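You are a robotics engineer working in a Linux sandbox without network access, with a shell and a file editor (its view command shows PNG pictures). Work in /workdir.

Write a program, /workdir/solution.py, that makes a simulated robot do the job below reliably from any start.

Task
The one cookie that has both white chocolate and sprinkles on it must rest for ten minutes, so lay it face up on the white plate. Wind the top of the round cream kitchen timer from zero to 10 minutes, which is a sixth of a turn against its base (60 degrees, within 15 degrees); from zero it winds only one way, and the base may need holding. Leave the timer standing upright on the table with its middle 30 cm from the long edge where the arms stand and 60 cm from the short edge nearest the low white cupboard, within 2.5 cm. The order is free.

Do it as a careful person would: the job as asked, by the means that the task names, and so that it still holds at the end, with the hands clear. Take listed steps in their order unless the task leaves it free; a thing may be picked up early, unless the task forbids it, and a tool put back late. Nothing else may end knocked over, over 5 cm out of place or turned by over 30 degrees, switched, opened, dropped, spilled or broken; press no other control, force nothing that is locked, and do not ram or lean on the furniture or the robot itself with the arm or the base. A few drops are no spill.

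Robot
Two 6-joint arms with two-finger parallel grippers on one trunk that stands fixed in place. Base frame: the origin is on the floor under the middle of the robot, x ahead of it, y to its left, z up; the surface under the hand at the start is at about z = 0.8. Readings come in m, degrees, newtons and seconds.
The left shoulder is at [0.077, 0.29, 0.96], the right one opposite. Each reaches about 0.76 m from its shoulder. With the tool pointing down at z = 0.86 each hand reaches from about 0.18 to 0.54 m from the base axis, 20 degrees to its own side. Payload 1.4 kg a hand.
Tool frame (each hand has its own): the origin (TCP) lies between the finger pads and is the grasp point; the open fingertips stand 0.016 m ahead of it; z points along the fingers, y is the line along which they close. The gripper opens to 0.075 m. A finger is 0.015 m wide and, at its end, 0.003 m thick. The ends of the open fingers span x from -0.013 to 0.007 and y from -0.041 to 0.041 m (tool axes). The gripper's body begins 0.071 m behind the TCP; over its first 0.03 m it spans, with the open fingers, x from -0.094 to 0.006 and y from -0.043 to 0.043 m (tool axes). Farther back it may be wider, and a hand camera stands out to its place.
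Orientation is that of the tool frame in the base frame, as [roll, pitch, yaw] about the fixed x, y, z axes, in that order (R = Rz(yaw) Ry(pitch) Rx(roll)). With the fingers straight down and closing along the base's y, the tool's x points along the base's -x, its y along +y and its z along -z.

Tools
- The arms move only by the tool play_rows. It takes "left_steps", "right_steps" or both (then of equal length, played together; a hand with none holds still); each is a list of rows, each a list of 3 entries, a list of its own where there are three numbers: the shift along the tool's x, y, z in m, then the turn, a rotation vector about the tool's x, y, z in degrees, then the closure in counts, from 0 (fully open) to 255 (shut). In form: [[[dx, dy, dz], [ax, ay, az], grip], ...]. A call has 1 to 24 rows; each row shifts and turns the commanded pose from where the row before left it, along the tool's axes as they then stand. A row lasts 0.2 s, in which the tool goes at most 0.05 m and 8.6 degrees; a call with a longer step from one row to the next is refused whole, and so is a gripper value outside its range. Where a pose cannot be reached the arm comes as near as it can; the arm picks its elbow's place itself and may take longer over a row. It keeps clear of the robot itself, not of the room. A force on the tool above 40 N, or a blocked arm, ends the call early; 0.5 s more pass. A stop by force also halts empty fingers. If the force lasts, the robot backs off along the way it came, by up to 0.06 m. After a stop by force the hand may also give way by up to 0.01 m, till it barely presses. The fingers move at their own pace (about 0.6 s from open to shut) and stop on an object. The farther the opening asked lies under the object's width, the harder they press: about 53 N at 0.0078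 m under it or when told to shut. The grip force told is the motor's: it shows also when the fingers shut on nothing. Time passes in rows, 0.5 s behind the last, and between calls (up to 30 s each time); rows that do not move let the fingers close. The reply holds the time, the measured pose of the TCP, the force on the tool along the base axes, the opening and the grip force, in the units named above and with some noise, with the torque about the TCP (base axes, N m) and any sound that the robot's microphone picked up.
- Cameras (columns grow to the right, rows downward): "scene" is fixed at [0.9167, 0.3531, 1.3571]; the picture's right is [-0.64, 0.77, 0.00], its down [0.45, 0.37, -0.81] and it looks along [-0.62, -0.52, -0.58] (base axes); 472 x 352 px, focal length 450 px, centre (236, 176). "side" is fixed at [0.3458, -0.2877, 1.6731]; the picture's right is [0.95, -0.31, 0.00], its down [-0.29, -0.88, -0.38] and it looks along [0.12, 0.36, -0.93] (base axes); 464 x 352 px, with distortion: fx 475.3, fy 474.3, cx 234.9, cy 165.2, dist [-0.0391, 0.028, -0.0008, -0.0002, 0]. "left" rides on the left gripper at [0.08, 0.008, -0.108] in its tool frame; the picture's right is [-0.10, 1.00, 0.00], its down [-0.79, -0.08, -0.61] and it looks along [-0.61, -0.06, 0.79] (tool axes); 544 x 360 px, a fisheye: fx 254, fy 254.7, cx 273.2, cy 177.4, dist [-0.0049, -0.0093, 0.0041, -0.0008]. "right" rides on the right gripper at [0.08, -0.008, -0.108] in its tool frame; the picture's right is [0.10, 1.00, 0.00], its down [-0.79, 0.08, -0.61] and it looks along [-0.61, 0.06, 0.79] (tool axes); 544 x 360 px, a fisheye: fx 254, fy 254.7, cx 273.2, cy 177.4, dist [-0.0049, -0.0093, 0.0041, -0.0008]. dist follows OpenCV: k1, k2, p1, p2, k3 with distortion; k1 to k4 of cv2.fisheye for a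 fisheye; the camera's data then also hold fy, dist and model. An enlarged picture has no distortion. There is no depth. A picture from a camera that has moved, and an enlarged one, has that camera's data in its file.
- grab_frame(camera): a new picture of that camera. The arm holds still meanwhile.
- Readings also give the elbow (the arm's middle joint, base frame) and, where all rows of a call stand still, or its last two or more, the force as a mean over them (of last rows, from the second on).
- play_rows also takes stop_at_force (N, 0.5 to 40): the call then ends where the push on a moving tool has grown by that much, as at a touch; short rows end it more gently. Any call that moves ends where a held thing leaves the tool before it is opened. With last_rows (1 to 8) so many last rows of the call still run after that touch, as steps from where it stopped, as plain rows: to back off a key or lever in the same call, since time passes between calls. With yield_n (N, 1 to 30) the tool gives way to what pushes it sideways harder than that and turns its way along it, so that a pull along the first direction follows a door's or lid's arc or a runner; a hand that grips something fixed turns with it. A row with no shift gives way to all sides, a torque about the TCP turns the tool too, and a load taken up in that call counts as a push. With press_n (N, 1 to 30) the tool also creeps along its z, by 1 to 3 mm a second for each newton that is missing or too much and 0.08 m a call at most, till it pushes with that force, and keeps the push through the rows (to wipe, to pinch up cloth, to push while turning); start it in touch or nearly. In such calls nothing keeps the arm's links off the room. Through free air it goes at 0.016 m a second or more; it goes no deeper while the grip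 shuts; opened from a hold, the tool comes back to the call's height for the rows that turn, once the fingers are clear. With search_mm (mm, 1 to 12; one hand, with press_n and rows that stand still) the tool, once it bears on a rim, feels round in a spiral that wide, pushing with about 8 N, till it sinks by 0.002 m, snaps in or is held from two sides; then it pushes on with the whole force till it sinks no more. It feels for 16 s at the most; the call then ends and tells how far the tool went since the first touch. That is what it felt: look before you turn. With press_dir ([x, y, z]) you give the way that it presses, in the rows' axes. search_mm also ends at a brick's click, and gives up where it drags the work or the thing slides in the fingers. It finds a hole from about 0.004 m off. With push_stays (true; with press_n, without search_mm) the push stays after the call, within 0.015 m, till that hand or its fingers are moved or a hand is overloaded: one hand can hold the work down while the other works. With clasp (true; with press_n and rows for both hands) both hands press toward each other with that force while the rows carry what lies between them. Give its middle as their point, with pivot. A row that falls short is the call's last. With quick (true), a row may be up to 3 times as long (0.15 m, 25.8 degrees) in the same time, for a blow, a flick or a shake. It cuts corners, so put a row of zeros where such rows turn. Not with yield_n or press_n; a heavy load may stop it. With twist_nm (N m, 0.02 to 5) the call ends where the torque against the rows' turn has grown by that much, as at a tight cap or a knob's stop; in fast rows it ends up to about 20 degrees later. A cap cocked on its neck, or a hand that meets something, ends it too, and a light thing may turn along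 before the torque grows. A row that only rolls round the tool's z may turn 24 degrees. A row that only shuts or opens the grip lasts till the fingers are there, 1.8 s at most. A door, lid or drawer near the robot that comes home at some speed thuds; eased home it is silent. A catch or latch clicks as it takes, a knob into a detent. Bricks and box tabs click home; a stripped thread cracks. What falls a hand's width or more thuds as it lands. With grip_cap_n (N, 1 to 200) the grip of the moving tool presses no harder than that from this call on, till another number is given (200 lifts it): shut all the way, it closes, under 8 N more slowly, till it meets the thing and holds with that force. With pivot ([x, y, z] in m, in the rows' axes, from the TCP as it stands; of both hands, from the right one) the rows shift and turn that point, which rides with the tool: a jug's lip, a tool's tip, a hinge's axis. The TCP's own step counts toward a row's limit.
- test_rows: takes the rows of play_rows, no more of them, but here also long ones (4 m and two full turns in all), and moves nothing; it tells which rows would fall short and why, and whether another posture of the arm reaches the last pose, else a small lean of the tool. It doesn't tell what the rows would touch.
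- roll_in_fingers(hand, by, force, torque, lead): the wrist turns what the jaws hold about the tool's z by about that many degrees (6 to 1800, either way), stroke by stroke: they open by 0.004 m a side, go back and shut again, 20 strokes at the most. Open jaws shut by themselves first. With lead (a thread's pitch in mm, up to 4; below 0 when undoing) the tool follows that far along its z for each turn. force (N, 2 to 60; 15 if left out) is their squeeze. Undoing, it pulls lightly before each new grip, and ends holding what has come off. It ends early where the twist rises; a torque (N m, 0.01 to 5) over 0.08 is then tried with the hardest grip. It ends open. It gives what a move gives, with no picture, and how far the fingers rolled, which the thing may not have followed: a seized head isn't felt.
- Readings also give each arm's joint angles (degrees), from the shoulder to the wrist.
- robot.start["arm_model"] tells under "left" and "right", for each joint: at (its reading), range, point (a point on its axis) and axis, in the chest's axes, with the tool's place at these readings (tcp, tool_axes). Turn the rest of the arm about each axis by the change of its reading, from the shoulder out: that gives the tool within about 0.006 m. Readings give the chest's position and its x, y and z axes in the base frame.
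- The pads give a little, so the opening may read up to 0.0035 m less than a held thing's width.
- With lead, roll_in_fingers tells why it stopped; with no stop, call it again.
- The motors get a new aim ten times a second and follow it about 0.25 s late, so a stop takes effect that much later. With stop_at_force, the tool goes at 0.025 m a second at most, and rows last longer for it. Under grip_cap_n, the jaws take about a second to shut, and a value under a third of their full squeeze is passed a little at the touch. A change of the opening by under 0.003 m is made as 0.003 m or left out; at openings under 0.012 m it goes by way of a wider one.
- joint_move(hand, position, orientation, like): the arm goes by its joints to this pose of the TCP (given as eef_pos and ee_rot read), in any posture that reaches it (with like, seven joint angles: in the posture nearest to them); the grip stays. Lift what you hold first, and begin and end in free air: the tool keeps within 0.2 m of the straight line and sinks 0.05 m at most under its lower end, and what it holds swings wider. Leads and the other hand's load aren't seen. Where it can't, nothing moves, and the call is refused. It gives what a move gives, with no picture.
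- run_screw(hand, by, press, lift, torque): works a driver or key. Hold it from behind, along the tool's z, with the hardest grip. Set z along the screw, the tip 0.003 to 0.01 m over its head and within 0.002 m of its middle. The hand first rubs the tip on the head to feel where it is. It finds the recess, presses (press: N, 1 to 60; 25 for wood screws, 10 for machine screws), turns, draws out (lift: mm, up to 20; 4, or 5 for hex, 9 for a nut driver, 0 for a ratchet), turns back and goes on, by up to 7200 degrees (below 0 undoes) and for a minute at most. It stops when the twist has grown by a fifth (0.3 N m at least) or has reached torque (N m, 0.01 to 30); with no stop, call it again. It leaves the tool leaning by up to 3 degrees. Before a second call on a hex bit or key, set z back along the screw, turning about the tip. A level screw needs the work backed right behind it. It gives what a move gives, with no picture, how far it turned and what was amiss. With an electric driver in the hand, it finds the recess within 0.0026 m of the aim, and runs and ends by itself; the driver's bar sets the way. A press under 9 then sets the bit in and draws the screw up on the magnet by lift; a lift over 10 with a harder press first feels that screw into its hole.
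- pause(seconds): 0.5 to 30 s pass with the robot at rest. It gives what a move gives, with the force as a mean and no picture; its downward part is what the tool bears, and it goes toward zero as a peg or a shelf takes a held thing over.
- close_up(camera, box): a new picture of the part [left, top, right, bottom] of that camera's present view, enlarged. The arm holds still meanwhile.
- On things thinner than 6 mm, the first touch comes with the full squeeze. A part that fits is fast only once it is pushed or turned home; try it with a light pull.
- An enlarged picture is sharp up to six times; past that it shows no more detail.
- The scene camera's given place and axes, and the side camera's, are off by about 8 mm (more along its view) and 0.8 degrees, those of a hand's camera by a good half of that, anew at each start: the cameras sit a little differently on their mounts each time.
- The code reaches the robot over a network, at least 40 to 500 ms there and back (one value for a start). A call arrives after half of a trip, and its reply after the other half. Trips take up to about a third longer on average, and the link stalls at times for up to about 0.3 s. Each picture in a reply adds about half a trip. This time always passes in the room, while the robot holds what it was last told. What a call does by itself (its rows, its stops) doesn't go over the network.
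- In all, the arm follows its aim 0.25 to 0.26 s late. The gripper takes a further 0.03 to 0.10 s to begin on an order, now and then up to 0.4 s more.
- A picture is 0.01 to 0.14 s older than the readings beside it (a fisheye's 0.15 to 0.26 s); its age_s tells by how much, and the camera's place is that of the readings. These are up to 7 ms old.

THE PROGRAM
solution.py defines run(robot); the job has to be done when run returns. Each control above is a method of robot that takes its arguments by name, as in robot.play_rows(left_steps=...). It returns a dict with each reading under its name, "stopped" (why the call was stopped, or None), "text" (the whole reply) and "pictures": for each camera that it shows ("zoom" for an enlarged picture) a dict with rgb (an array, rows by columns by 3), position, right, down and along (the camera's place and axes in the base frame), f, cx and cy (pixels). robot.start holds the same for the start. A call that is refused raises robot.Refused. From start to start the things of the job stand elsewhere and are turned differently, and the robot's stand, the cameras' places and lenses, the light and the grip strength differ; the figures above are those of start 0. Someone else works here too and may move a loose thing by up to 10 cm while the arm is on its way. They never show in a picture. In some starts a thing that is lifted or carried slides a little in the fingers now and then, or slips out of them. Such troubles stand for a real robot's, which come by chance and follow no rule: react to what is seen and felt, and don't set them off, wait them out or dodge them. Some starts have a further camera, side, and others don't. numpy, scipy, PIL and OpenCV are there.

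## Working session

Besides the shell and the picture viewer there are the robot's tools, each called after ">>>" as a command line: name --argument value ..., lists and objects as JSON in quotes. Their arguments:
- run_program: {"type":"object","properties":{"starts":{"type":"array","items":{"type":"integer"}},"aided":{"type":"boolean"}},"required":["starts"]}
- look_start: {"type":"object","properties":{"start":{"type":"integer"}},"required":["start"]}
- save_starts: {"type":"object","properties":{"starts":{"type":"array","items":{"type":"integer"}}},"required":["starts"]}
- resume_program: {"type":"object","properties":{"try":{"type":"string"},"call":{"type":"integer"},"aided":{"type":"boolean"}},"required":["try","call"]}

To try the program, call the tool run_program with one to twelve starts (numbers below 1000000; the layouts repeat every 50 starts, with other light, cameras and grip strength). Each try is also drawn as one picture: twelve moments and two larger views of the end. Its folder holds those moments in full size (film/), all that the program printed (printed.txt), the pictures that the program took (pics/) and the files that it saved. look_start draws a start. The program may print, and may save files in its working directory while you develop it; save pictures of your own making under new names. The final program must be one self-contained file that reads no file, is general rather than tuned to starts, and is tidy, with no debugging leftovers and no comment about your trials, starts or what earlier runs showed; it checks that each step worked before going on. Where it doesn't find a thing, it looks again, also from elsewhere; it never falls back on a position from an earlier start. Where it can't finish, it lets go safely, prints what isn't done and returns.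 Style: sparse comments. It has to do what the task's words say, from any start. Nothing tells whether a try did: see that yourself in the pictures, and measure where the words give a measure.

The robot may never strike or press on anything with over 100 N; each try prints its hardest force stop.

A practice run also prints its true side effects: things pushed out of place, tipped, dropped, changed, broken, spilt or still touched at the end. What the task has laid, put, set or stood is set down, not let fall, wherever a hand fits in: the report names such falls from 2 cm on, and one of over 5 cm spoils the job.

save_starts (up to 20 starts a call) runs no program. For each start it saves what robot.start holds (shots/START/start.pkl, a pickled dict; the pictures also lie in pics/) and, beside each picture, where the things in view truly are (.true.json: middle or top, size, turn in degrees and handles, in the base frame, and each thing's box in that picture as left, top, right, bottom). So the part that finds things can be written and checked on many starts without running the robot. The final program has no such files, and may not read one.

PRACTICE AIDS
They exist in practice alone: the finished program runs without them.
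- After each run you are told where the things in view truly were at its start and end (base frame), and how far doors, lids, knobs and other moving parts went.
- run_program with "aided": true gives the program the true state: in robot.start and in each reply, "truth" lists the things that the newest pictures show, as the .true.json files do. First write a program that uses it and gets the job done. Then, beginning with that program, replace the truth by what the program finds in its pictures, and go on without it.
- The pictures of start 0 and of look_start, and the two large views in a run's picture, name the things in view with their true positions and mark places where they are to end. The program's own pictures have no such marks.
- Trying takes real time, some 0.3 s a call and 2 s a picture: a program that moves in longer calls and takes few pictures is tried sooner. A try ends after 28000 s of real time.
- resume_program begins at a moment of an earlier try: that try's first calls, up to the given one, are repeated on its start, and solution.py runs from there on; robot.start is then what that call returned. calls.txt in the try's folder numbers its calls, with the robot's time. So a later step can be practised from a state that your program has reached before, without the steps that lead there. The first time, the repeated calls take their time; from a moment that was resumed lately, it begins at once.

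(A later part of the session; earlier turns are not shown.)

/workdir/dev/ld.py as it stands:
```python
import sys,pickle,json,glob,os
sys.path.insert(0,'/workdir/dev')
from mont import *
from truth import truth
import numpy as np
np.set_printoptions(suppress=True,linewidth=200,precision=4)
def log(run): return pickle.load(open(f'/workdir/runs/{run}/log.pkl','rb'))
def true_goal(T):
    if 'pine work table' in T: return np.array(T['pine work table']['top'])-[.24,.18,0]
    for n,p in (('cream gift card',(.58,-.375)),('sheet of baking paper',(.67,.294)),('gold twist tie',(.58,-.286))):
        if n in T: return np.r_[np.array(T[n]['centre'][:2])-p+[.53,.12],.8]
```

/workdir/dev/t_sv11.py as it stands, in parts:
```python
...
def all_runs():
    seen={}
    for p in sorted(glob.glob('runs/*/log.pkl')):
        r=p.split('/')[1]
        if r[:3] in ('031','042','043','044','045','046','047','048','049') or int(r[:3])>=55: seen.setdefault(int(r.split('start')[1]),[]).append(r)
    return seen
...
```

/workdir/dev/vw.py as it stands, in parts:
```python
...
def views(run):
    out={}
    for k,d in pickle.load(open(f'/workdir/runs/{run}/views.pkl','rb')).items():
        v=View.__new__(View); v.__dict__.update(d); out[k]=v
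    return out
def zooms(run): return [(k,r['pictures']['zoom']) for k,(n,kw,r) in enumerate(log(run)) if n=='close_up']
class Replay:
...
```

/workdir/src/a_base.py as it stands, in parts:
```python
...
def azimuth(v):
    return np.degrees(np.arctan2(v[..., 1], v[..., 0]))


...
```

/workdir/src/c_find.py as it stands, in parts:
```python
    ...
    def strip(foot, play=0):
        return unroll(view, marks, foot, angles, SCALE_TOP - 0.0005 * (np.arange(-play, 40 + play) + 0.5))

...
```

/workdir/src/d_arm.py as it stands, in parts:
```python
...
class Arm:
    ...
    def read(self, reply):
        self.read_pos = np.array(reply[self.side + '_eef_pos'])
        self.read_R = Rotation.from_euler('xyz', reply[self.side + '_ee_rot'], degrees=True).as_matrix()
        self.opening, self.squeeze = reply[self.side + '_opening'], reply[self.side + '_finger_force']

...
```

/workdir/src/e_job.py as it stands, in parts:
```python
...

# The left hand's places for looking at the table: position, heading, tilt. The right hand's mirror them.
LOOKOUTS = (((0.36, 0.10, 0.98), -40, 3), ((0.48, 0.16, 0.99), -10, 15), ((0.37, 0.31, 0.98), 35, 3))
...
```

```bash
cd /workdir && cat > dev/steps.py <<'E'
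import sys,glob,re
for p in sorted(glob.glob(f'runs/{sys.argv[1]}*/trace.txt')):
    out=[]
    for l in open(p):
        m=re.match(r'\s*(\d+)\s+\S+ ( *)(\w+)\((.*)',l)
        if not m: continue
        k,ind,n,rest=m.groups()
        nums=lambda s:'(%s)'%','.join(str(round(float(x))) for x in re.findall(r'-?\d+\.\d+',s)[:2])
        if n=='survey': out.append('goal'+nums(rest.split('goal')[-1]))
        if n in('find_timer','find_cookie','find_plate') and ind:
            r=n[5].upper()+(nums(rest.split('->')[1]) if '->' in rest else '?')
            last=[o for o in out if o[0]==r[0] and o[1] in '(?']
            if not last or last[-1]!=r: out.append(r)
        if n in('carry_timer','lay_cookie','wind','range_cookie','slide_cookie'): out.append(f'{k}:{n.split("_")[0]}'+('!'+('slip' if 'left the tool' in rest or 'was stopped' in rest else rest.split("('")[1][:28].strip()) if '!!' in rest else ''))
        if n=='read_dial': out.append('read'+rest.split('wound')[-1].strip()[:4])
    print(p[5:-10],' '.join(out))
E
python dev/steps.py 056; cat dev/t_tw.py | head -30; python dev/t_tw.py 05[56]
```

```text
056_start69 goal(483,119) P(547,-159) T(627,42) C(328,-95) 27:carry!the timer is no longer where T(620,-10) 48:carry T(484,124) 100:lay P(541,-165) P(547,-159) T(485,123) C(546,-160) 160:wind read1 read63 T(486,124) C(546,-161)
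056_start70 goal(480,168) P(598,-137) T(453,70) C(313,-32) 27:carry!the timer is no longer where T(363,76) 49:carry T(483,169) 92:lay P? P(598,-137) C(593,-139) 152:wind read0 read64
056_start71 goal(526,120) P(585,-137) T(523,35) C(394,-13) 27:carry T(530,121) 74:lay C(586,-124) 144:wind read0 read62 T(530,123)
056_start72 goal(572,166) P(678,-143) T(635,18) C(472,-36) 27:carry!slip T(623,20) 61:carry!the timer is no longer where T(554,-27) C(466,-32) 78:carry T(580,164) C(472,-36) 125:lay P(678,-137) P(678,-143) C(680,-136) 190:wind read0 read63 T(579,165) C(681,-136)
056_start73 goal(534,167) P(659,-105) T(497,106) C(498,-136) 27:carry T(537,167) 68:lay P(653,-105) P(653,-111) C(660,-103) 130:wind read1 read63
056_start74 goal(489,221) P(584,-39) T(562,128) C(411,48) 27:carry T(488,221) 74:lay P(584,-33) P(584,-39) C(585,-42) 139:wind read1 read62
056_start75 goal(579,165) P(662,-135) T(574,24) C(413,-80) 31:carry!slip T(581,63) 63:carry!slip T(581,97) 96:carry!the timer is no longer where T(628,114) 118:carry T(586,166) C(412,-80) 164:lay!slip P(662,-129) P(662,-135) T(585,165) C(664,-129) 233:wind read1 read63 T(586,167)
056_start76 goal(580,118) P(687,-173) T(585,-8) C(482,-166) 28:carry T(585,115) 76:lay T(586,115) C(691,-170) 134:wind read1 read63
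056_start77 goal(582,119) P(701,-159) T(610,-20) C(400,-145) 29:carry T(592,116) C(401,-144) 76:carry T(587,115) C(400,-145) 119:lay P(707,-165) P(701,-159) T(587,116) C(702,-153) 190:wind read1 read63
056_start78 goal(527,167) P(639,-102) T(489,-12) C(403,4) 27:carry!the timer is no longer where T(501,-63) C(405,2) 49:carry T(533,167) 94:lay P(626,-89) P(639,-96) P(626,-89) P(632,-102) C(636,-94) 157:wind read0 read64 T(533,168) C(636,-93)
056_start79 goal(525,218) P(608,-60) T(678,106) C(402,67) 27:carry T(529,218) 78:lay T(528,218) C(610,-55) 153:wind!the timer is no longer where read) !! T(462,244) C(608,-55) 167:carry T(527,215) 207:wind read1 read62 T(526,216)
056_start80 goal(474,218) P(575,-66) T(432,100) C(416,-70) 27:carry T(477,218) 68:lay P(581,25) P(587,19) P(575,25) T(476,218) C(582,31) 137:wind read0 read64 T(477,219)
import glob,re,sys
for f in sorted(sum((glob.glob(f'runs/{p}*/trace.txt') for p in sys.argv[1:]),[])):
    L=open(f).read().split('\n'); out=[]; last=None
    for i,l in enumerate(L):
        m=re.search(r'read_dial\(\) -> True zero (\S+) wound (\S+)',l)
        if m:
            z,w=float(m[1]),float(m[2])
            out.append('%d'%w+('(b%+d)'%((z+w-last+180)%360-180) if last is not None else '')); last=z+w
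        m=re.search(r'twist_dial\((\S+)\)',l)
        if m:
            j=next((k for k in range(i,len(L)) if 'fingers(left, 0)' in L[k]),None)
            if j and 'move' in L[j+1]:
                a,b=[re.search(r'@ \((\[.*?\]) R\(h(\S+) t(\S+) r(\S+)\)',L[k]) for k in (j,j+1)]
                d=[y-x for x,y in zip(eval(a[1]),eval(b[1]))]
                out.append('[%s t%.0f dx%.0f dt%.1f]'%(m[1],float(a[3]),(d[0]**2+d[1]**2)**.5,float(b[3])-float(a[3])))
    print(f[5:-10],' '.join(out))
055_start53 1 64(b+0)
055_start54 0 63(b+0)
055_start57 0 64(b+0)
055_start60 0 65(b+0)
055_start61 1 62(b-1)
055_start62 0 64(b+0)
055_start63 1 64(b+0)
055_start64 0 64(b-1)
055_start65 0 65(b-1)
055_start66 0 64(b+0)
055_start67 0 63(b+0)
055_start68 0 64(b-1)
056_start69 1 63(b-1)
056_start70 0 64(b-1)
056_start71 0 62(b-2)
056_start72 0 63(b-2)
056_start73 1 63(b-1)
056_start74 1 62(b-2)
056_start75 1 63(b-1)
056_start76 1 63(b-1)
056_start77 1 63(b-2)
056_start78 0 64(b+0)
056_start79 1 62(b-2)
056_start80 0 64(b+0)
```

>>> run_program --starts '[81,82,83,84,85,86,87,88,89,100,101,102]'

```text
start 81: the program ran to its end; ended at 307 s after 173 calls; force stops 0; side effects: none; picture: runs/057_start81/film.png
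truly, at the start (base frame, m): sprinkled dipped cookie middle [0.413, -0.058, 0.804], turned -124.0 degrees; side plate middle [0.582, -0.076, 0.81], turned -178.0 degrees; dial middle [0.439, 0.031, 0.848], turned to 0.0 degrees (shut 0.0, open 355.0); kitchen timer middle [0.439, 0.031, 0.817], turned 170.0 degrees; pine work table top [0.72, 0.35, 0.8], turned -90.0 degrees; bent silver twist tie middle [0.377, -0.287, 0.801]; gold twist tie middle [0.53, -0.236, 0.801]; pink twist tie middle [0.53, -0.257, 0.801]; cream gift card middle [0.53, -0.325, 0.8], turned -4.0 degrees; small steel spoon middle [0.606, 0.224, 0.805], turned -102.0 degrees; small glass bowl of sprinkles middle [0.563, 0.377, 0.815], turned -90.0 degrees; near right dipped cookie middle [0.615, 0.31, 0.804], turned -90.0 degrees; pen middle [0.55, -0.4, 0.805], turned -2.0 degrees; sheet of baking paper middle [0.62, 0.344, 0.8], its own corners [[0.477, 0.423, 0.8], [0.478, 0.264, 0.8], [0.763, 0.265, 0.8], [0.762, 0.424, 0.8]], 100% lying open
truly, at the end (base frame, m): sprinkled dipped cookie middle [0.578, -0.077, 0.81], turned -135.0 degrees; side plate middle [0.582, -0.076, 0.81], turned -177.0 degrees; dial middle [0.481, 0.167, 0.848], turned to 62.9 degrees (shut 0.0, open 355.0); kitchen timer middle [0.481, 0.167, 0.817], turned -152.0 degrees; pine work table top [0.72, 0.35, 0.8], turned -90.0 degrees; bent silver twist tie middle [0.377, -0.287, 0.801]; cream gift card middle [0.53, -0.325, 0.8], turned -4.0 degrees; pen middle [0.55, -0.4, 0.805], turned -2.0 degrees; small glass bowl of sprinkles middle [0.563, 0.377, 0.815], turned -90.0 degrees; pink twist tie middle [0.53, -0.257, 0.801]; gold twist tie middle [0.53, -0.236, 0.801]; stirring spoon middle [0.475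, 0.68, 0.807], turned -82.0 degrees; near right dipped cookie middle [0.615, 0.31, 0.804], turned -90.0 degrees; sheet of baking paper middle [0.62, 0.344, 0.8], its own corners [[0.477, 0.423, 0.8], [0.478, 0.264, 0.8], [0.763, 0.265, 0.8], [0.762, 0.424, 0.8]], 100% lying open; small steel spoon middle [0.606, 0.224, 0.805], turned -102.0 degrees
truly, parts that move: dial turns from 0 (shut) to 355 (open) degrees: 0 at the start, 0 to 64.9 on the way, 62.9 at the end
Done.

start 82: the program ran to its end; ended at 354 s after 173 calls; force stops 0; side effects: none; picture: runs/057_start82/film.png
truly, at the start (base frame, m): sprinkled dipped cookie middle [0.365, -0.072, 0.804], turned 39.0 degrees; side plate middle [0.639, -0.064, 0.81], turned -99.0 degrees; dial middle [0.526, 0.095, 0.848], turned to 0.0 degrees (shut 0.0, open 355.0); kitchen timer middle [0.526, 0.095, 0.817], turned 13.0 degrees; pine work table top [0.77, 0.35, 0.8], turned -90.0 degrees; bent silver twist tie middle [0.427, -0.287, 0.801]; gold twist tie middle [0.58, -0.236, 0.801]; pink twist tie middle [0.58, -0.257, 0.801]; cream gift card middle [0.58, -0.325, 0.8], turned -4.0 degrees; small steel spoon middle [0.656, 0.224, 0.805], turned -102.0 degrees; small glass bowl of sprinkles middle [0.613, 0.377, 0.815], turned -90.0 degrees; pen middle [0.6, -0.4, 0.805], turned -2.0 degrees; near right dipped cookie middle [0.665, 0.31, 0.804], turned -90.0 degrees
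truly, at the end (base frame, m): sprinkled dipped cookie middle [0.65, -0.06, 0.81], turned 34.0 degrees; side plate middle [0.639, -0.064, 0.81], turned -99.0 degrees; dial middle [0.531, 0.169, 0.848], turned to 60.6 degrees (shut 0.0, open 355.0); kitchen timer middle [0.531, 0.169, 0.817], turned -49.0 degrees; pine work table top [0.77, 0.35, 0.8], turned -90.0 degrees; bent silver twist tie middle [0.427, -0.287, 0.801]; cream gift card middle [0.58, -0.325, 0.8], turned -4.0 degrees; pen middle [0.6, -0.4, 0.805], turned -2.0 degrees; pink twist tie middle [0.58, -0.257, 0.801]; small glass bowl of sprinkles middle [0.613, 0.377, 0.815], turned -90.0 degrees; gold twist tie middle [0.58, -0.236, 0.801]
truly, parts that move: dial turns from 0 (shut) to 355 (open) degrees: 0 at the start, 0 to 63.5 on the way, 60.6 at the end
Done.

start 83: the program ran to its end; ended at 300 s after 181 calls; force stops 0; side effects: none; picture: runs/057_start83/film.png
truly, at the start (base frame, m): sprinkled dipped cookie middle [0.353, -0.083, 0.804], turned -52.0 degrees; side plate middle [0.607, -0.074, 0.81], turned -165.0 degrees; dial middle [0.555, 0.085, 0.848], turned to 0.0 degrees (shut 0.0, open 355.0); kitchen timer middle [0.555, 0.085, 0.817], turned 63.0 degrees; pine work table top [0.77, 0.4, 0.8], turned -90.0 degrees; bent silver twist tie middle [0.427, -0.237, 0.801]; gold twist tie middle [0.58, -0.186, 0.801]; pink twist tie middle [0.58, -0.207, 0.801]; cream gift card middle [0.58, -0.275, 0.8], turned -4.0 degrees; small steel spoon middle [0.656, 0.274, 0.805], turned -102.0 degrees
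truly, at the end (base frame, m): sprinkled dipped cookie middle [0.61, -0.074, 0.81], turned -66.0 degrees; side plate middle [0.607, -0.074, 0.81], turned -165.0 degrees; dial middle [0.529, 0.221, 0.848], turned to 62.7 degrees (shut 0.0, open 355.0); kitchen timer middle [0.529, 0.221, 0.817], turned -33.0 degrees; pine work table top [0.77, 0.4, 0.8], turned -90.0 degrees; bent silver twist tie middle [0.427, -0.237, 0.801]; cream gift card middle [0.58, -0.275, 0.8], turned -4.0 degrees; pen middle [0.6, -0.35, 0.805], turned -2.0 degrees; small glass bowl of sprinkles middle [0.613, 0.427, 0.815], turned -90.0 degrees; pink twist tie middle [0.58, -0.207, 0.801]; gold twist tie middle [0.58, -0.186, 0.801]
truly, parts that move: dial turns from 0 (shut) to 355 (open) degrees: 0 at the start, 0 to 65 on the way, 62.7 at the end
Done.

start 84: the program ran to its end; ended at 419 s after 254 calls; force stops 0; side effects: none; picture: runs/057_start84/film.png
truly, at the start (base frame, m): sprinkled dipped cookie middle [0.449, -0.095, 0.804], turned 75.0 degrees; side plate middle [0.644, -0.111, 0.81], turned 98.0 degrees; dial middle [0.659, 0.091, 0.848], turned to 0.0 degrees (shut 0.0, open 355.0); kitchen timer middle [0.659, 0.091, 0.817], turned 34.0 degrees; pine work table top [0.77, 0.35, 0.8], turned -90.0 degrees; bent silver twist tie middle [0.427, -0.287, 0.801]; pen middle [0.6, -0.4, 0.805], turned -2.0 degrees; cream gift card middle [0.58, -0.325, 0.8], turned -4.0 degrees; small steel spoon middle [0.656, 0.224, 0.805], turned -102.0 degrees; pink twist tie middle [0.58, -0.256, 0.801]; small glass bowl of sprinkles middle [0.613, 0.377, 0.815], turned -90.0 degrees; gold twist tie middle [0.58, -0.236, 0.801]
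truly, at the end (base frame, m): sprinkled dipped cookie middle [0.649, -0.111, 0.81], turned 65.0 degrees; side plate middle [0.644, -0.111, 0.81], turned 98.0 degrees; dial middle [0.533, 0.166, 0.848], turned to 61.2 degrees (shut 0.0, open 355.0); kitchen timer middle [0.533, 0.166, 0.817], turned -56.0 degrees; pine work table top [0.77, 0.35, 0.8], turned -90.0 degrees; bent silver twist tie middle [0.427, -0.287, 0.801]; cream gift card middle [0.58, -0.325, 0.8], turned -4.0 degrees; pen middle [0.6, -0.4, 0.805], turned -2.0 degrees; pink twist tie middle [0.58, -0.256, 0.801]; gold twist tie middle [0.58, -0.236, 0.801]; small glass bowl of sprinkles middle [0.613, 0.377, 0.815], turned -90.0 degrees
truly, parts that move: dial turns from 0 (shut) to 355 (open) degrees: 0 at the start, 0 to 63.2 on the way, 61.2 at the end; peg jaw turns from 0 (shut) to 14 (open) degrees: -0 at the start, -0 to -0 on the way, -0 at the end
Looking again: the timer is no longer where it was.
Done.

start 85: the program ran to its end; ended at 367 s after 187 calls; force stops 0; side effects: none; picture: runs/057_start85/film.png
truly, at the start (base frame, m): sprinkled dipped cookie middle [0.396, -0.161, 0.804], turned 112.0 degrees; side plate middle [0.557, -0.13, 0.81], turned 75.0 degrees; dial middle [0.436, 0.063, 0.848], turned to 0.0 degrees (shut 0.0, open 355.0); kitchen timer middle [0.436, 0.063, 0.817], turned 157.0 degrees; pine work table top [0.72, 0.3, 0.8], turned -90.0 degrees; bent silver twist tie middle [0.377, -0.337, 0.801]; gold twist tie middle [0.53, -0.286, 0.801]; pink twist tie middle [0.53, -0.307, 0.801]; small steel spoon middle [0.606, 0.174, 0.805], turned -102.0 degrees; small glass bowl of sprinkles middle [0.563, 0.327, 0.815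], turned -90.0 degrees; cream gift card middle [0.53, -0.375, 0.8], turned -4.0 degrees; near right dipped cookie middle [0.615, 0.26, 0.804], turned -90.0 degrees; sheet of baking paper middle [0.62, 0.294, 0.8], its own corners [[0.477, 0.373, 0.8], [0.478, 0.214, 0.8], [0.763, 0.215, 0.8], [0.762, 0.374, 0.8]], 100% lying open; far right dipped cookie middle [0.68, 0.251, 0.804], turned -90.0 degrees; pen middle [0.55, -0.45, 0.805], turned -2.0 degrees
truly, at the end (base frame, m): sprinkled dipped cookie middle [0.554, -0.125, 0.81], turned 109.0 degrees; side plate middle [0.557, -0.13, 0.81], turned 75.0 degrees; dial middle [0.48, 0.115, 0.848], turned to 62.6 degrees (shut 0.0, open 355.0); kitchen timer middle [0.48, 0.115, 0.817], turned -165.0 degrees; pine work table top [0.72, 0.3, 0.8], turned -90.0 degrees; bent silver twist tie middle [0.377, -0.337, 0.801]; cream gift card middle [0.53, -0.375, 0.8], turned -4.0 degrees; pink twist tie middle [0.53, -0.307, 0.801]; gold twist tie middle [0.53, -0.286, 0.801]; pen middle [0.55, -0.45, 0.805], turned -2.0 degrees; small glass bowl of sprinkles middle [0.563, 0.327, 0.815], turned -90.0 degrees; stirring spoon middle [0.475, 0.63, 0.807], turned -82.0 degrees; sheet of baking paper middle [0.62, 0.294, 0.8], its own corners [[0.477, 0.373, 0.8], [0.478, 0.214, 0.8], [0.763, 0.215, 0.8], [0.762, 0.374, 0.8]], 100% lying open; near right dipped cookie middle [0.615, 0.26, 0.804], turned -90.0 degrees
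truly, parts that move: dial turns from 0 (shut) to 355 (open) degrees: 0 at the start, 0 to 64.9 on the way, 62.6 at the end
Looking again: the timer is no longer where it was.
Done.

start 86: the program ran to its end; ended at 317 s after 182 calls; force stops 0; side effects: none; picture: runs/057_start86/film.png
truly, at the start (base frame, m): sprinkled dipped cookie middle [0.315, -0.122, 0.804], turned 103.0 degrees; side plate middle [0.61, -0.062, 0.81], turned -96.0 degrees; dial middle [0.439, 0.013, 0.848], turned to 0.0 degrees (shut 0.0, open 355.0); kitchen timer middle [0.439, 0.013, 0.817], turned -130.0 degrees; pine work table top [0.72, 0.35, 0.8], turned -90.0 degrees; bent silver twist tie middle [0.377, -0.287, 0.801]; gold twist tie middle [0.53, -0.236, 0.801]; pink twist tie middle [0.53, -0.257, 0.801]; cream gift card middle [0.53, -0.325, 0.8], turned -4.0 degrees; small steel spoon middle [0.606, 0.224, 0.805], turned -102.0 degrees; small glass bowl of sprinkles middle [0.563, 0.377, 0.815], turned -90.0 degrees; pen middle [0.55, -0.4, 0.805], turned -2.0 degrees; near right dipped cookie middle [0.615, 0.31, 0.804], turned -90.0 degrees; sheet of baking paper middle [0.62, 0.344, 0.8], its own corners [[0.477, 0.423, 0.8], [0.478, 0.264, 0.8], [0.763, 0.265, 0.8], [0.762, 0.424, 0.8]], 100% lying open
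truly, at the end (base frame, m): sprinkled dipped cookie middle [0.607, -0.056, 0.81], turned 92.0 degrees; side plate middle [0.61, -0.062, 0.81], turned -96.0 degrees; dial middle [0.484, 0.171, 0.848], turned to 62.9 degrees (shut 0.0, open 355.0); kitchen timer middle [0.484, 0.171, 0.817], turned -110.0 degrees; pine work table top [0.72, 0.35, 0.8], turned -90.0 degrees; bent silver twist tie middle [0.377, -0.287, 0.801]; cream gift card middle [0.53, -0.325, 0.8], turned -4.0 degrees; pen middle [0.55, -0.4, 0.805], turned -2.0 degrees; pink twist tie middle [0.53, -0.257, 0.801]; gold twist tie middle [0.53, -0.236, 0.801]; small glass bowl of sprinkles middle [0.563, 0.377, 0.815], turned -90.0 degrees; stirring spoon middle [0.475, 0.68, 0.807], turned -82.0 degrees; near right dipped cookie middle [0.615, 0.31, 0.804], turned -90.0 degrees; sheet of baking paper middle [0.62, 0.344, 0.8], its own corners [[0.477, 0.423, 0.8], [0.478, 0.264, 0.8], [0.763, 0.265, 0.8], [0.762, 0.424, 0.8]], 100% lying open; small steel spoon middle [0.606, 0.224, 0.805], turned -102.0 degrees
truly, parts that move: dial turns from 0 (shut) to 355 (open) degrees: 0 at the start, 0 to 64.9 on the way, 62.9 at the end
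Done.

start 87: the program ran to its end; ended at 284 s after 174 calls; force stops 0; side effects: none; picture: runs/057_start87/film.png
truly, at the start (base frame, m): sprinkled dipped cookie middle [0.39, 0.012, 0.804], turned -166.0 degrees; side plate middle [0.594, -0.085, 0.81], turned 92.0 degrees; dial middle [0.584, 0.126, 0.848], turned to 0.0 degrees (shut 0.0, open 355.0); kitchen timer middle [0.584, 0.126, 0.817], turned 83.0 degrees; pine work table top [0.77, 0.35, 0.8], turned -90.0 degrees; bent silver twist tie middle [0.427, -0.287, 0.801]; gold twist tie middle [0.58, -0.236, 0.801]; pink twist tie middle [0.58, -0.256, 0.801]; cream gift card middle [0.58, -0.325, 0.8], turned -4.0 degrees; pen middle [0.6, -0.4, 0.805], turned -2.0 degrees
truly, at the end (base frame, m): sprinkled dipped cookie middle [0.6, -0.078, 0.81], turned -180.0 degrees; side plate middle [0.594, -0.085, 0.81], turned 92.0 degrees; dial middle [0.531, 0.167, 0.848], turned to 62.5 degrees (shut 0.0, open 355.0); kitchen timer middle [0.531, 0.167, 0.817], turned -175.0 degrees; pine work table top [0.77, 0.35, 0.8], turned -90.0 degrees; bent silver twist tie middle [0.427, -0.287, 0.801]; cream gift card middle [0.58, -0.325, 0.8], turned -4.0 degrees; pen middle [0.6, -0.4, 0.805], turned -2.0 degrees; pink twist tie middle [0.58, -0.256, 0.801]; gold twist tie middle [0.58, -0.236, 0.801]; small glass bowl of sprinkles middle [0.613, 0.377, 0.815], turned -90.0 degrees; stirring spoon middle [0.525, 0.68, 0.807], turned -82.0 degrees
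truly, parts that move: dial turns from 0 (shut) to 355 (open) degrees: 0 at the start, 0 to 64.4 on the way, 62.5 at the end
Done.

start 88: the program ran to its end; ended at 395 s after 186 calls; force stops 0; side effects: none; picture: runs/057_start88/film.png
truly, at the start (base frame, m): sprinkled dipped cookie middle [0.427, -0.117, 0.804], turned -24.0 degrees; side plate middle [0.68, -0.131, 0.81], turned -10.0 degrees; dial middle [0.568, 0.06, 0.848], turned to 0.0 degrees (shut 0.0, open 355.0); kitchen timer middle [0.568, 0.06, 0.817], turned 23.0 degrees; pine work table top [0.82, 0.35, 0.8], turned -90.0 degrees; bent silver twist tie middle [0.477, -0.287, 0.801]; pen middle [0.65, -0.4, 0.805], turned -2.0 degrees; cream gift card middle [0.63, -0.325, 0.8], turned -4.0 degrees
truly, at the end (base frame, m): sprinkled dipped cookie middle [0.68, -0.13, 0.81], turned -35.0 degrees; side plate middle [0.68, -0.131, 0.81], turned -10.0 degrees; dial middle [0.583, 0.17, 0.848], turned to 61.5 degrees (shut 0.0, open 355.0); kitchen timer middle [0.583, 0.17, 0.817], turned -42.0 degrees; pine work table top [0.82, 0.35, 0.8], turned -90.0 degrees; bent silver twist tie middle [0.477, -0.287, 0.801]
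truly, parts that move: dial turns from 0 (shut) to 355 (open) degrees: 0 at the start, 0 to 64.5 on the way, 61.5 at the end; peg jaw turns from 0 (shut) to 14 (open) degrees: -0 at the start, -0 to -0 on the way, -0 at the end; peg jaw turns from 0 (shut) to 14 (open) degrees: -0 at the start, -0 to -0 on the way, -0 at the end; peg jaw turns from 0 (shut) to 14 (open) degrees: -0 at the start, -0 to -0 on the way, -0 at the end
Looking again: the timer is no longer where it was.
Done.

start 89: the program ran to its end; ended at 341 s after 201 calls; force stops 0; side effects: none; picture: runs/057_start89/film.png
truly, at the start (base frame, m): sprinkled dipped cookie middle [0.545, -0.157, 0.804], turned -97.0 degrees; side plate middle [0.68, -0.14, 0.81], turned -90.0 degrees; dial middle [0.604, 0.017, 0.848], turned to 0.0 degrees (shut 0.0, open 355.0); kitchen timer middle [0.604, 0.017, 0.817], turned 84.0 degrees; pine work table top [0.82, 0.35, 0.8], turned -90.0 degrees; bent silver twist tie middle [0.477, -0.287, 0.801]; pen middle [0.65, -0.4, 0.805], turned -2.0 degrees; cream gift card middle [0.63, -0.325, 0.8], turned -4.0 degrees
truly, at the end (base frame, m): sprinkled dipped cookie middle [0.685, -0.14, 0.81], turned -99.0 degrees; side plate middle [0.68, -0.14, 0.81], turned -90.0 degrees; dial middle [0.58, 0.168, 0.848], turned to 62.5 degrees (shut 0.0, open 355.0); kitchen timer middle [0.58, 0.168, 0.817], turned -174.0 degrees; pine work table top [0.82, 0.35, 0.8], turned -90.0 degrees; bent silver twist tie middle [0.477, -0.287, 0.801]
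truly, parts that move: dial turns from 0 (shut) to 355 (open) degrees: 0 at the start, 0 to 64.3 on the way, 62.5 at the end; peg jaw turns from 0 (shut) to 14 (open) degrees: -0 at the start, -0 to -0 on the way, -0 at the end; peg jaw turns from 0 (shut) to 14 (open) degrees: -0 at the start, -0 to -0 on the way, -0 at the end; peg jaw turns from 0 (shut) to 14 (open) degrees: -0 at the start, -0 to -0 on the way, -0 at the end
Looking again: the cookie is no longer where it was.
Done.

start 100: the program ran to its end; ended at 282 s after 171 calls; force stops 0; side effects: none; picture: runs/057_start100/film.png
truly, at the start (base frame, m): sprinkled dipped cookie middle [0.39, -0.184, 0.804], turned -176.0 degrees; side plate middle [0.529, -0.103, 0.81], turned -87.0 degrees; dial middle [0.641, 0.067, 0.848], turned to 0.0 degrees (shut 0.0, open 355.0); kitchen timer middle [0.641, 0.067, 0.817], turned 165.0 degrees; pine work table top [0.77, 0.3, 0.8], turned -90.0 degrees; bent silver twist tie middle [0.427, -0.337, 0.801]; gold twist tie middle [0.58, -0.286, 0.801]; pink twist tie middle [0.58, -0.307, 0.801]; small glass bowl of sprinkles middle [0.613, 0.327, 0.815], turned -90.0 degrees; small steel spoon middle [0.656, 0.174, 0.805], turned -102.0 degrees; cream gift card middle [0.58, -0.375, 0.8], turned -4.0 degrees; near right dipped cookie middle [0.665, 0.26, 0.804], turned -90.0 degrees; sheet of baking paper middle [0.67, 0.294, 0.8], its own corners [[0.527, 0.373, 0.8], [0.528, 0.214, 0.8], [0.813, 0.215, 0.8], [0.812, 0.374, 0.8]], 100% lying open
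truly, at the end (base frame, m): sprinkled dipped cookie middle [0.527, -0.1, 0.81], turned -173.0 degrees; side plate middle [0.529, -0.103, 0.81], turned -87.0 degrees; dial middle [0.536, 0.116, 0.848], turned to 62.9 degrees (shut 0.0, open 355.0); kitchen timer middle [0.536, 0.116, 0.817], turned -163.0 degrees; pine work table top [0.77, 0.3, 0.8], turned -90.0 degrees; bent silver twist tie middle [0.427, -0.337, 0.801]; cream gift card middle [0.58, -0.375, 0.8], turned -4.0 degrees; pink twist tie middle [0.58, -0.307, 0.801]; gold twist tie middle [0.58, -0.286, 0.801]; stirring spoon middle [0.525, 0.63, 0.807], turned -82.0 degrees; pen middle [0.6, -0.45, 0.805], turned -2.0 degrees; small glass bowl of sprinkles middle [0.613, 0.327, 0.815], turned -90.0 degrees
truly, parts that move: dial turns from 0 (shut) to 355 (open) degrees: 0 at the start, 0 to 64.8 on the way, 62.9 at the end
Done.

start 101: the program ran to its end; ended at 421 s after 219 calls; force stops 0; side effects: none; picture: runs/057_start101/film.png
truly, at the start (base frame, m): sprinkled dipped cookie middle [0.372, -0.178, 0.804], turned 147.0 degrees; side plate middle [0.624, -0.167, 0.81], turned 115.0 degrees; dial middle [0.533, 0.002, 0.848], turned to 0.0 degrees (shut 0.0, open 355.0); kitchen timer middle [0.533, 0.002, 0.817], turned -66.0 degrees; pine work table top [0.77, 0.3, 0.8], turned -90.0 degrees; bent silver twist tie middle [0.427, -0.337, 0.801]; gold twist tie middle [0.58, -0.286, 0.801]; pink twist tie middle [0.58, -0.307, 0.801]; small steel spoon middle [0.656, 0.174, 0.805], turned -102.0 degrees; small glass bowl of sprinkles middle [0.613, 0.327, 0.815], turned -90.0 degrees; cream gift card middle [0.58, -0.375, 0.8], turned -4.0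 degrees; near right dipped cookie middle [0.665, 0.26, 0.804], turned -90.0 degrees; sheet of baking paper middle [0.67, 0.294, 0.8], its own corners [[0.527, 0.373, 0.8], [0.528, 0.214, 0.8], [0.813, 0.215, 0.8], [0.812, 0.374, 0.8]], 100% lying open
truly, at the end (base frame, m): sprinkled dipped cookie middle [0.622, -0.161, 0.81], turned 137.0 degrees; side plate middle [0.624, -0.167, 0.81], turned 115.0 degrees; dial middle [0.528, 0.118, 0.848], turned to 58.7 degrees (shut 0.0, open 355.0); kitchen timer middle [0.528, 0.118, 0.817], turned -65.0 degrees; pine work table top [0.77, 0.3, 0.8], turned -90.0 degrees; bent silver twist tie middle [0.427, -0.337, 0.801]; cream gift card middle [0.58, -0.375, 0.8], turned -4.0 degrees; pink twist tie middle [0.58, -0.307, 0.801]; gold twist tie middle [0.58, -0.286, 0.801]; stirring spoon middle [0.525, 0.63, 0.807], turned -82.0 degrees; pen middle [0.6, -0.45, 0.805], turned -2.0 degrees; small glass bowl of sprinkles middle [0.613, 0.327, 0.815], turned -90.0 degrees
truly, parts that move: dial turns from 0 (shut) to 355 (open) degrees: 0 at the start, 0 to 64.3 on the way, 58.7 at the end; peg jaw turns from 0 (shut) to 14 (open) degrees: -0 at the start, -0 to -0 on the way, -0 at the end
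Done.

start 102: the program ran to its end; ended at 422 s after 255 calls; force stops 0; side effects: none; picture: runs/057_start102/film.png
truly, at the start (base frame, m): sprinkled dipped cookie middle [0.415, 0.008, 0.804], turned 77.0 degrees; side plate middle [0.487, -0.178, 0.81], turned 167.0 degrees; dial middle [0.566, 0.016, 0.848], turned to 0.0 degrees (shut 0.0, open 355.0); kitchen timer middle [0.566, 0.016, 0.817], turned 98.0 degrees; pine work table top [0.72, 0.3, 0.8], turned -90.0 degrees; bent silver twist tie middle [0.377, -0.337, 0.801]; gold twist tie middle [0.53, -0.286, 0.801]; pink twist tie middle [0.53, -0.307, 0.801]; small glass bowl of sprinkles middle [0.563, 0.327, 0.815], turned -90.0 degrees; small steel spoon middle [0.606, 0.174, 0.805], turned -102.0 degrees; cream gift card middle [0.53, -0.375, 0.8], turned -4.0 degrees; near right dipped cookie middle [0.615, 0.26, 0.804], turned -90.0 degrees; sheet of baking paper middle [0.62, 0.294, 0.8], its own corners [[0.477, 0.373, 0.8], [0.478, 0.214, 0.8], [0.763, 0.215, 0.8], [0.762, 0.374, 0.8]], 100% lying open; pen middle [0.55, -0.45, 0.805], turned -2.0 degrees; far right dipped cookie middle [0.68, 0.251, 0.804], turned -90.0 degrees
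truly, at the end (base frame, m): sprinkled dipped cookie middle [0.489, -0.18, 0.81], turned 71.0 degrees; side plate middle [0.487, -0.178, 0.81], turned 167.0 degrees; dial middle [0.483, 0.116, 0.848], turned to 62.5 degrees (shut 0.0, open 355.0); kitchen timer middle [0.483, 0.116, 0.817], turned -160.0 degrees; pine work table top [0.72, 0.3, 0.8], turned -90.0 degrees; bent silver twist tie middle [0.377, -0.337, 0.801]; cream gift card middle [0.53, -0.375, 0.8], turned -4.0 degrees; pink twist tie middle [0.53, -0.307, 0.801]; gold twist tie middle [0.53, -0.286, 0.801]; pen middle [0.55, -0.45, 0.805], turned -2.0 degrees; stirring spoon middle [0.475, 0.63, 0.807], turned -82.0 degrees; small glass bowl of sprinkles middle [0.563, 0.327, 0.815], turned -90.0 degrees
truly, parts that move: dial turns from 0 (shut) to 355 (open) degrees: 0 at the start, 0 to 64.5 on the way, 62.5 at the end
Looking again: the timer is no longer where it was.
Done.
```

```bash
cd /workdir && python dev/steps.py 057
```

```text
057_start100 goal(534,120) P(526,-101) T(642,67) C(385,-181) 27:carry T(537,117) 76:lay P(520,-94) P(526,-101) T(536,117) C(524,-101) 132:wind read0 read63 T(537,117)
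057_start101 goal(525,118) P(620,-167) T(530,0) C(370,-180) 27:carry T? T(526,117) 88:lay P? P(614,-173) T? C(619,-161) T(526,117) 165:wind read1 read63 T? T(524,118)
057_start102 goal(482,116) P(491,-180) T(568,15) C(416,9) 27:carry T(484,115) 74:lay T(484,116) C(487,-180) 144:wind!the timer is no longer where read1 T(412,101) 172:carry T(484,116) 213:wind read1 read63 T(485,115)
057_start81 goal(482,170) P(582,-78) T(442,31) C(416,-59) 28:carry T(484,169) C(414,-58) 73:lay C(579,-79) 136:wind read0 read64 T(485,168)
057_start82 goal(530,170) P(642,-60) T(526,97) C(364,-69) 27:carry T(531,171) 70:lay P(642,-66) P(642,-60) C(650,-58) 134:wind read1 read62 T(530,172)
057_start83 goal(531,220) P(607,-77) T(558,84) C(356,-84) 27:carry T(532,220) 73:lay T(532,221) C(611,-77) 142:wind read0 read64
057_start84 goal(531,167) P(650,-111) T(663,91) C(452,-95) 29:carry T(535,169) 77:lay C(650,-111) 138:wind!the timer is no longer where read2 T(591,105) 165:carry T(538,166) 211:wind read1 read63 T(537,167)
057_start85 goal(476,118) P(552,-130) T(433,64) C(392,-160) 28:carry!the timer is no longer where T(365,89) 42:carry T(477,117) 81:lay C(552,-122) 147:wind read0 read64 T(477,116)
057_start86 goal(480,170) P(606,-63) T(436,13) C(312,-120) 27:carry T(482,170) 72:lay C(604,-58) 145:wind read0 read64 C(604,-57)
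057_start87 goal(530,167) P(595,-90) T(582,124) C(386,12) 28:carry T(531,165) 74:lay P(601,-90) P(595,-90) C(599,-82) 135:wind read1 read64 T(531,166)
057_start88 goal(580,168) P(675,-134) T(567,58) C(428,-118) 27:carry!the timer is no longer where T(510,-18) 43:carry T(583,170) 88:lay C(678,-133) 145:wind read1 read63 T(583,168)
057_start89 goal(576,167) P(677,-142) T(603,18) C(541,-158) 27:carry T(578,166) 74:lay!the cookie is no longer wher C(447,-187) 95:lay P(677,-136) P(677,-142) C(683,-142) 161:wind read1 read63 T(579,168)
```

```bash
cd /workdir && grep -n "fit_timer\|find_timer" runs/057_start101/trace.txt | cut -c1-150 | head -40; grep -h "fit_timer.*0.002)" runs/05[567]*/trace.txt | sed 's/.*-> (//' | awk '{printf "%.1f\n",$1}' | sort | uniq -c
```

```text
20: 25  30.1   find_timer(V6) -> [530.5, 0.2, 800.0]
22: 26  30.1       fit_timer(V7, [535.7, 4.3, 800.0], 0.002) -> (0.755 [530.5, 0.2, 800.8])
41: 38  87.5         fit_timer(V9, [530.5, 0.2, 800.0], 0.008) -> (0.799 [529.7, 2.1, 801.4])
48: 43  96.1         fit_timer(V11, [530.5, 0.2, 800.0], 0.008) -> (0.803 [530.0, 1.8, 801.1])
54: 47 103.5         fit_timer(V13, [530.5, 0.2, 800.0], 0.008) -> (0.790 [530.2, 1.9, 801.0])
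67: 57 120.1     fit_timer(V15, [525.0, 117.5, 818.0], 0.008) -> (0.760 [521.2, 117.3, 816.6])
86: 71 143.7   find_timer(V16)
88: 72 143.7       fit_timer(V17, [525.0, 117.5, 800.0], 0.002) -> (0.283 [549.2, 143.2, 799.9])
90: 73 143.7       fit_timer(V18, [641.4, 124.4, 800.0], 0.002) -> (0.302 [636.7, 72.4, 798.5])
92: 74 143.7       fit_timer(V19, [782.2, -178.0, 800.0], 0.002) -> (0.100 [792.2, -158.2, 799.9])
94: 75 143.7       fit_timer(V20, [776.0, -221.5, 800.0], 0.002) -> (0.257 [752.7, -227.5, 800.3])
96: 76 143.7       fit_timer(V21, [707.6, -378.9, 800.0], 0.002) -> (0.075 [704.9, -388.9, 799.7])
98: 77 143.7       fit_timer(V22, [558.5, -414.1, 800.0], 0.002) -> (0.351 [569.8, -387.3, 799.8])
100: 78 143.7       fit_timer(V23, [728.4, 145.1, 800.0], 0.002) -> (0.223 [740.8, 186.6, 799.7])
102: 79 143.7       fit_timer(V24, [728.4, 236.3, 800.0], 0.002) -> (0.224 [711.6, 185.5, 800.6])
104: 80 143.7       fit_timer(V25, [726.3, 184.5, 800.0], 0.002) -> (0.347 [748.4, 236.8, 799.2])
106: 81 143.7       fit_timer(V26, [643.4, 186.6, 800.0], 0.002) -> (0.178 [640.6, 209.9, 800.1])
108: 82 143.7       fit_timer(V27, [527.4, -412.1, 800.0], 0.002) -> (0.233 [540.5, -412.2, 799.7])
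113: 86 175.8   find_timer(V28) -> [525.9, 117.1, 800.0]
115: 87 175.8       fit_timer(V29, [525.0, 117.5, 800.0], 0.008) -> (0.694 [525.9, 117.1, 802.4])
188:148 271.4   find_timer(V34)
190:149 271.4       fit_timer(V35, [525.9, 117.1, 800.0], 0.002) -> (0.183 [534.1, 119.9, 800.3])
192:150 271.4       fit_timer(V36, [548.1, -180.1, 800.0], 0.002) -> (0.349 [564.5, -160.1, 799.9])
194:151 271.4       fit_timer(V37, [782.2, -178.0, 800.0], 0.002) -> (0.111 [792.9, -158.5, 800.0])
196:152 271.4       fit_timer(V38, [568.9, -159.4, 800.0], 0.002) -> (0.336 [564.4, -160.3, 800.2])
198:153 271.4       fit_timer(V39, [776.0, -221.5, 800.0], 0.002) -> (0.254 [751.9, -227.1, 799.6])
200:154 271.4       fit_timer(V40, [707.6, -378.9, 800.0], 0.002) -> (0.020 [738.9, -365.6, 800.2])
202:155 271.4       fit_timer(V41, [558.5, -414.1, 800.0], 0.002) -> (0.352 [569.8, -387.4, 799.9])
204:156 271.4       fit_timer(V42, [728.4, 143.1, 800.0], 0.002) -> (0.294 [733.4, 175.2, 799.8])
206:157 271.4       fit_timer(V43, [539.9, -209.1, 800.0], 0.002) -> (0.320 [566.0, -187.4, 800.0])
208:158 271.4       fit_timer(V44, [599.9, -153.1, 800.0], 0.002) -> (0.314 [580.5, -159.8, 799.8])
210:159 271.4       fit_timer(V45, [728.4, 236.3, 800.0], 0.002) -> (0.319 [732.5, 217.0, 799.8])
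215:163 304.3   find_timer(V46) -> [526.4, 117.2, 800.0]
217:164 304.3       fit_timer(V47, [525.9, 117.1, 800.0], 0.008) -> (0.790 [526.4, 117.2, 801.9])
234:175 324.5         fit_timer(V49, [526.4, 117.2, 800.0], 0.008) -> (0.806 [526.4, 117.7, 801.1])
243:180 333.8           fit_timer(V51, [526.4, 117.2, 800.0], 0.008) -> (0.802 [526.6, 117.4, 801.0])
249:184 340.9           fit_timer(V53, [526.4, 117.2, 800.0], 0.008) -> (0.807 [526.3, 117.0, 801.4])
256:189 349.7           fit_timer(V55, [526.4, 117.2, 800.0], 0.008) -> (0.803 [526.9, 117.5, 800.6])
269:199 373.2         fit_timer(V57, [526.4, 117.2, 800.0], 0.008) -> (0.798 [524.2, 117.8, 801.4])
276:202 381.7   find_timer(V58)
      6 0.0
      5 0.1
     12 0.2
     35 0.3
      6 0.4
      5 0.5
     12 0.6
     26 0.7
    123 0.8
```

```bash
cd /workdir && python - <<'E'
exec(open('dev/vw.py').read())
V=views('057_start101')
ims=[lab(cv2.resize(V[k].rgb,(472,352) if k==16 else (352,352)),'V%d'%k) for k in (16,7,17,35)]
cv2.imwrite('view/a.png',np.hstack(ims)[...,::-1])
E
grep  "fit_timer.*0.002) -> (0.\(3[6-9]\|4\|5\)" runs/05[567]*/trace.txt | cut -c1-160
```

```text
runs/055_start62/trace.txt: 26  25.7       fit_timer(V7, [584.1, 14.6, 800.0], 0.002) -> (0.576 [567.3, 2.2, 800.9])
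runs/055_start62/trace.txt:113 202.5       fit_timer(V26, [577.5, 117.5, 800.0], 0.002) -> (0.529 [584.7, 115.3, 800.8])
runs/055_start62/trace.txt:142 247.5       fit_timer(V31, [584.7, 115.3, 800.0], 0.002) -> (0.573 [585.0, 115.2, 801.0])
runs/055_start62/trace.txt:210 337.9       fit_timer(V37, [585.0, 115.2, 800.0], 0.002) -> (0.571 [585.1, 115.3, 801.2])
runs/055_start64/trace.txt:288 510.5       fit_timer(V61, [579.4, 222.3, 800.0], 0.002) -> (0.522 [579.5, 223.6, 800.9])
runs/056_start73/trace.txt: 26  32.4       fit_timer(V7, [519.9, 111.8, 800.0], 0.002) -> (0.522 [496.9, 105.7, 800.7])
runs/056_start74/trace.txt:178 309.3       fit_timer(V35, [488.4, 220.8, 800.0], 0.002) -> (0.554 [487.5, 221.2, 800.6])
runs/056_start76/trace.txt: 26  34.5       fit_timer(V7, [649.2, -352.0, 800.0], 0.002) -> (0.367 [634.9, -335.6, 799.9])
runs/056_start77/trace.txt:230 385.3       fit_timer(V46, [586.6, 115.6, 800.0], 0.002) -> (0.542 [586.9, 115.8, 800.9])
runs/056_start78/trace.txt:194 359.3       fit_timer(V43, [533.1, 166.8, 800.0], 0.002) -> (0.591 [532.9, 168.1, 801.1])
runs/057_start101/trace.txt:204 381.7       fit_timer(V60, [550.2, -178.0, 800.0], 0.002) -> (0.364 [564.8, -159.8, 800.0])
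runs/057_start101/trace.txt:213 381.7       fit_timer(V69, [726.3, 182.4, 800.0], 0.002) -> (0.365 [747.8, 235.1, 800.0])
runs/057_start84/trace.txt:163 265.2       fit_timer(V33, [593.5, 103.5, 800.0], 0.002) -> (0.569 [590.8, 104.8, 801.1])
runs/057_start84/trace.txt:210 341.6       fit_timer(V43, [531.0, 167.0, 800.0], 0.002) -> (0.564 [537.5, 165.9, 801.0])
runs/057_start87/trace.txt: 27  26.2       fit_timer(V8, [599.2, 122.6, 800.0], 0.002) -> (0.507 [582.4, 124.2, 800.5])
```

View /workdir/view/a.png

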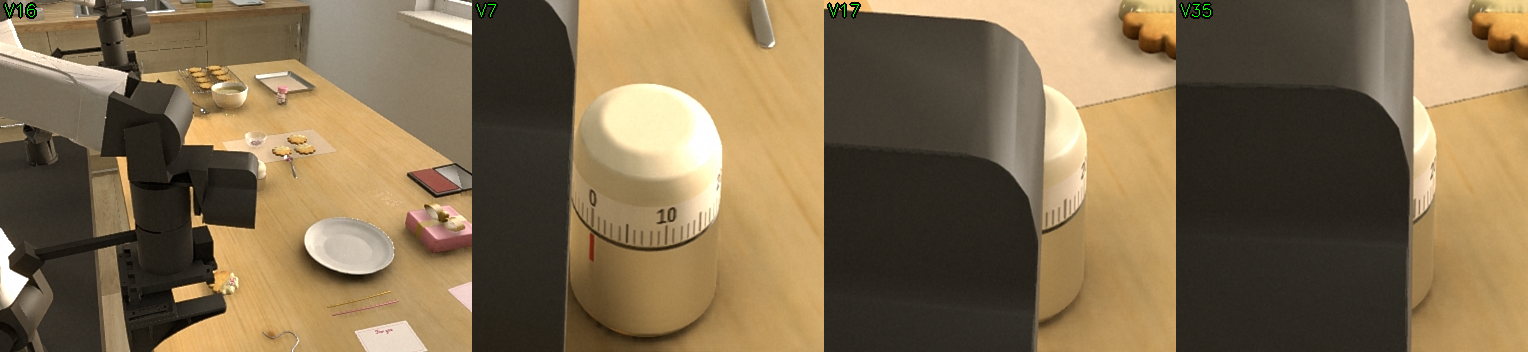

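```bash
cd /workdir && python - <<'E'
exec(open('dev/vw.py').read())
seen={}
for p in sorted(glob.glob('runs/*/log.pkl')):
    r=p.split('/')[1]; seen[int(r.split('start')[1])]=r
rows=[]
for s,r in sorted(seen.items()):
    c=log(r)[0][2]['pictures']['scene']; P=np.array(c['position']); a=np.array(c['along'])
    rows.append((round(float(azimuth(-a))),s,(P*100).round().astype(int).tolist(),round(c['f'])))
print(' '.join('%d:s%d%s'%(r[0],r[1],tuple(r[2])) for r in sorted(rows)).replace(', ',','))
E
```

```text
Traceback (most recent call last):
  File "<stdin>", line 7, in <module>
KeyError: 'scene'
```

```bash
cd /workdir && python - <<'E'
exec(open('dev/vw.py').read())
seen={}
for p in sorted(glob.glob('runs/*/log.pkl')):
    r=p.split('/')[1]; seen[int(r.split('start')[1])]=r
rows=[]
for s,r in sorted(seen.items()):
    cs=[x[2]['pictures']['scene'] for x in log(r) if 'scene' in x[2].get('pictures',{})]
    if not cs: continue
    c=cs[0]; P=np.array(c['position']); a=np.array(c['along'])
    rows.append((round(float(azimuth(-a))),s,(P*100).round().astype(int).tolist(),round(c['f'])))
print(' '.join('%d:s%d%s'%(r[0],r[1],tuple(r[2])) for r in sorted(rows)).replace(', ',','))
E
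```

```text
-108:s101(21,-77,137) -69:s7(62,-52,156) -64:s22(73,-59,162) -63:s26(75,-65,162) -62:s10(78,-66,188) -56:s20(72,-43,162) -52:s58(75,-47,153) -50:s69(98,-72,171) -48:s31(82,-47,159) -47:s65(100,-55,183) -45:s13(86,-40,156) -44:s15(102,-52,184) -43:s6(89,-43,188) -41:s25(92,-34,158) -40:s85(75,-36,159) -37:s67(85,-25,158) -36:s66(96,-46,189) -35:s18(92,-35,157) -32:s34(98,-48,150) -27:s77(111,-35,142) -25:s5(103,-43,160) -23:s16(103,-29,143) -19:s51(106,-24,150) -18:s56(97,-14,145) -11:s64(110,-2,139) -9:s57(106,-4,149) -8:s28(109,-8,145) -2:s8(110,-5,139) -2:s71(110,-7,141) 0:s17(107,3,141) 0:s81(101,1,147) 1:s80(102,4,149) 1:s87(102,2,146) 2:s52(104,-5,137) 3:s76(113,-4,153) 5:s54(108,4,141) 6:s21(109,0,141) 6:s79(111,10,138) 6:s89(103,3,162) 8:s24(105,12,144) 8:s37(105,7,143) 9:s74(100,12,149) 11:s33(108,13,144) 14:s32(109,13,142) 18:s29(103,19,147) 20:s38(109,15,143) 26:s14(99,31,147) 26:s82(105,25,142) 27:s27(91,14,165) 27:s73(109,27,137) 27:s83(107,30,139) 28:s39(104,24,150) 28:s63(102,20,148) 29:s60(95,26,152) 29:s88(101,21,148) 30:s70(83,15,165) 37:s61(80,26,162) 38:s3(85,29,162) 40:s0(92,35,136) 40:s1(90,29,157) 41:s12(99,32,138) 41:s53(97,42,138) 42:s62(98,34,137) 43:s11(78,26,163) 43:s102(85,36,142) 48:s84(87,40,142) 52:s68(82,40,151) 55:s19(68,35,159) 56:s72(81,45,153) 57:s4(71,41,156) 60:s2(63,41,153) 63:s59(67,33,163) 65:s75(76,56,147) 66:s30(67,60,145) 67:s86(68,61,146) 74:s36(54,49,163) 76:s35(55,62,134) 79:s50(54,44,153) 81:s100(52,45,154) 85:s78(50,48,162) 87:s9(52,79,169) 104:s23(31,52,143) 113:s55(26,42,159)
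```

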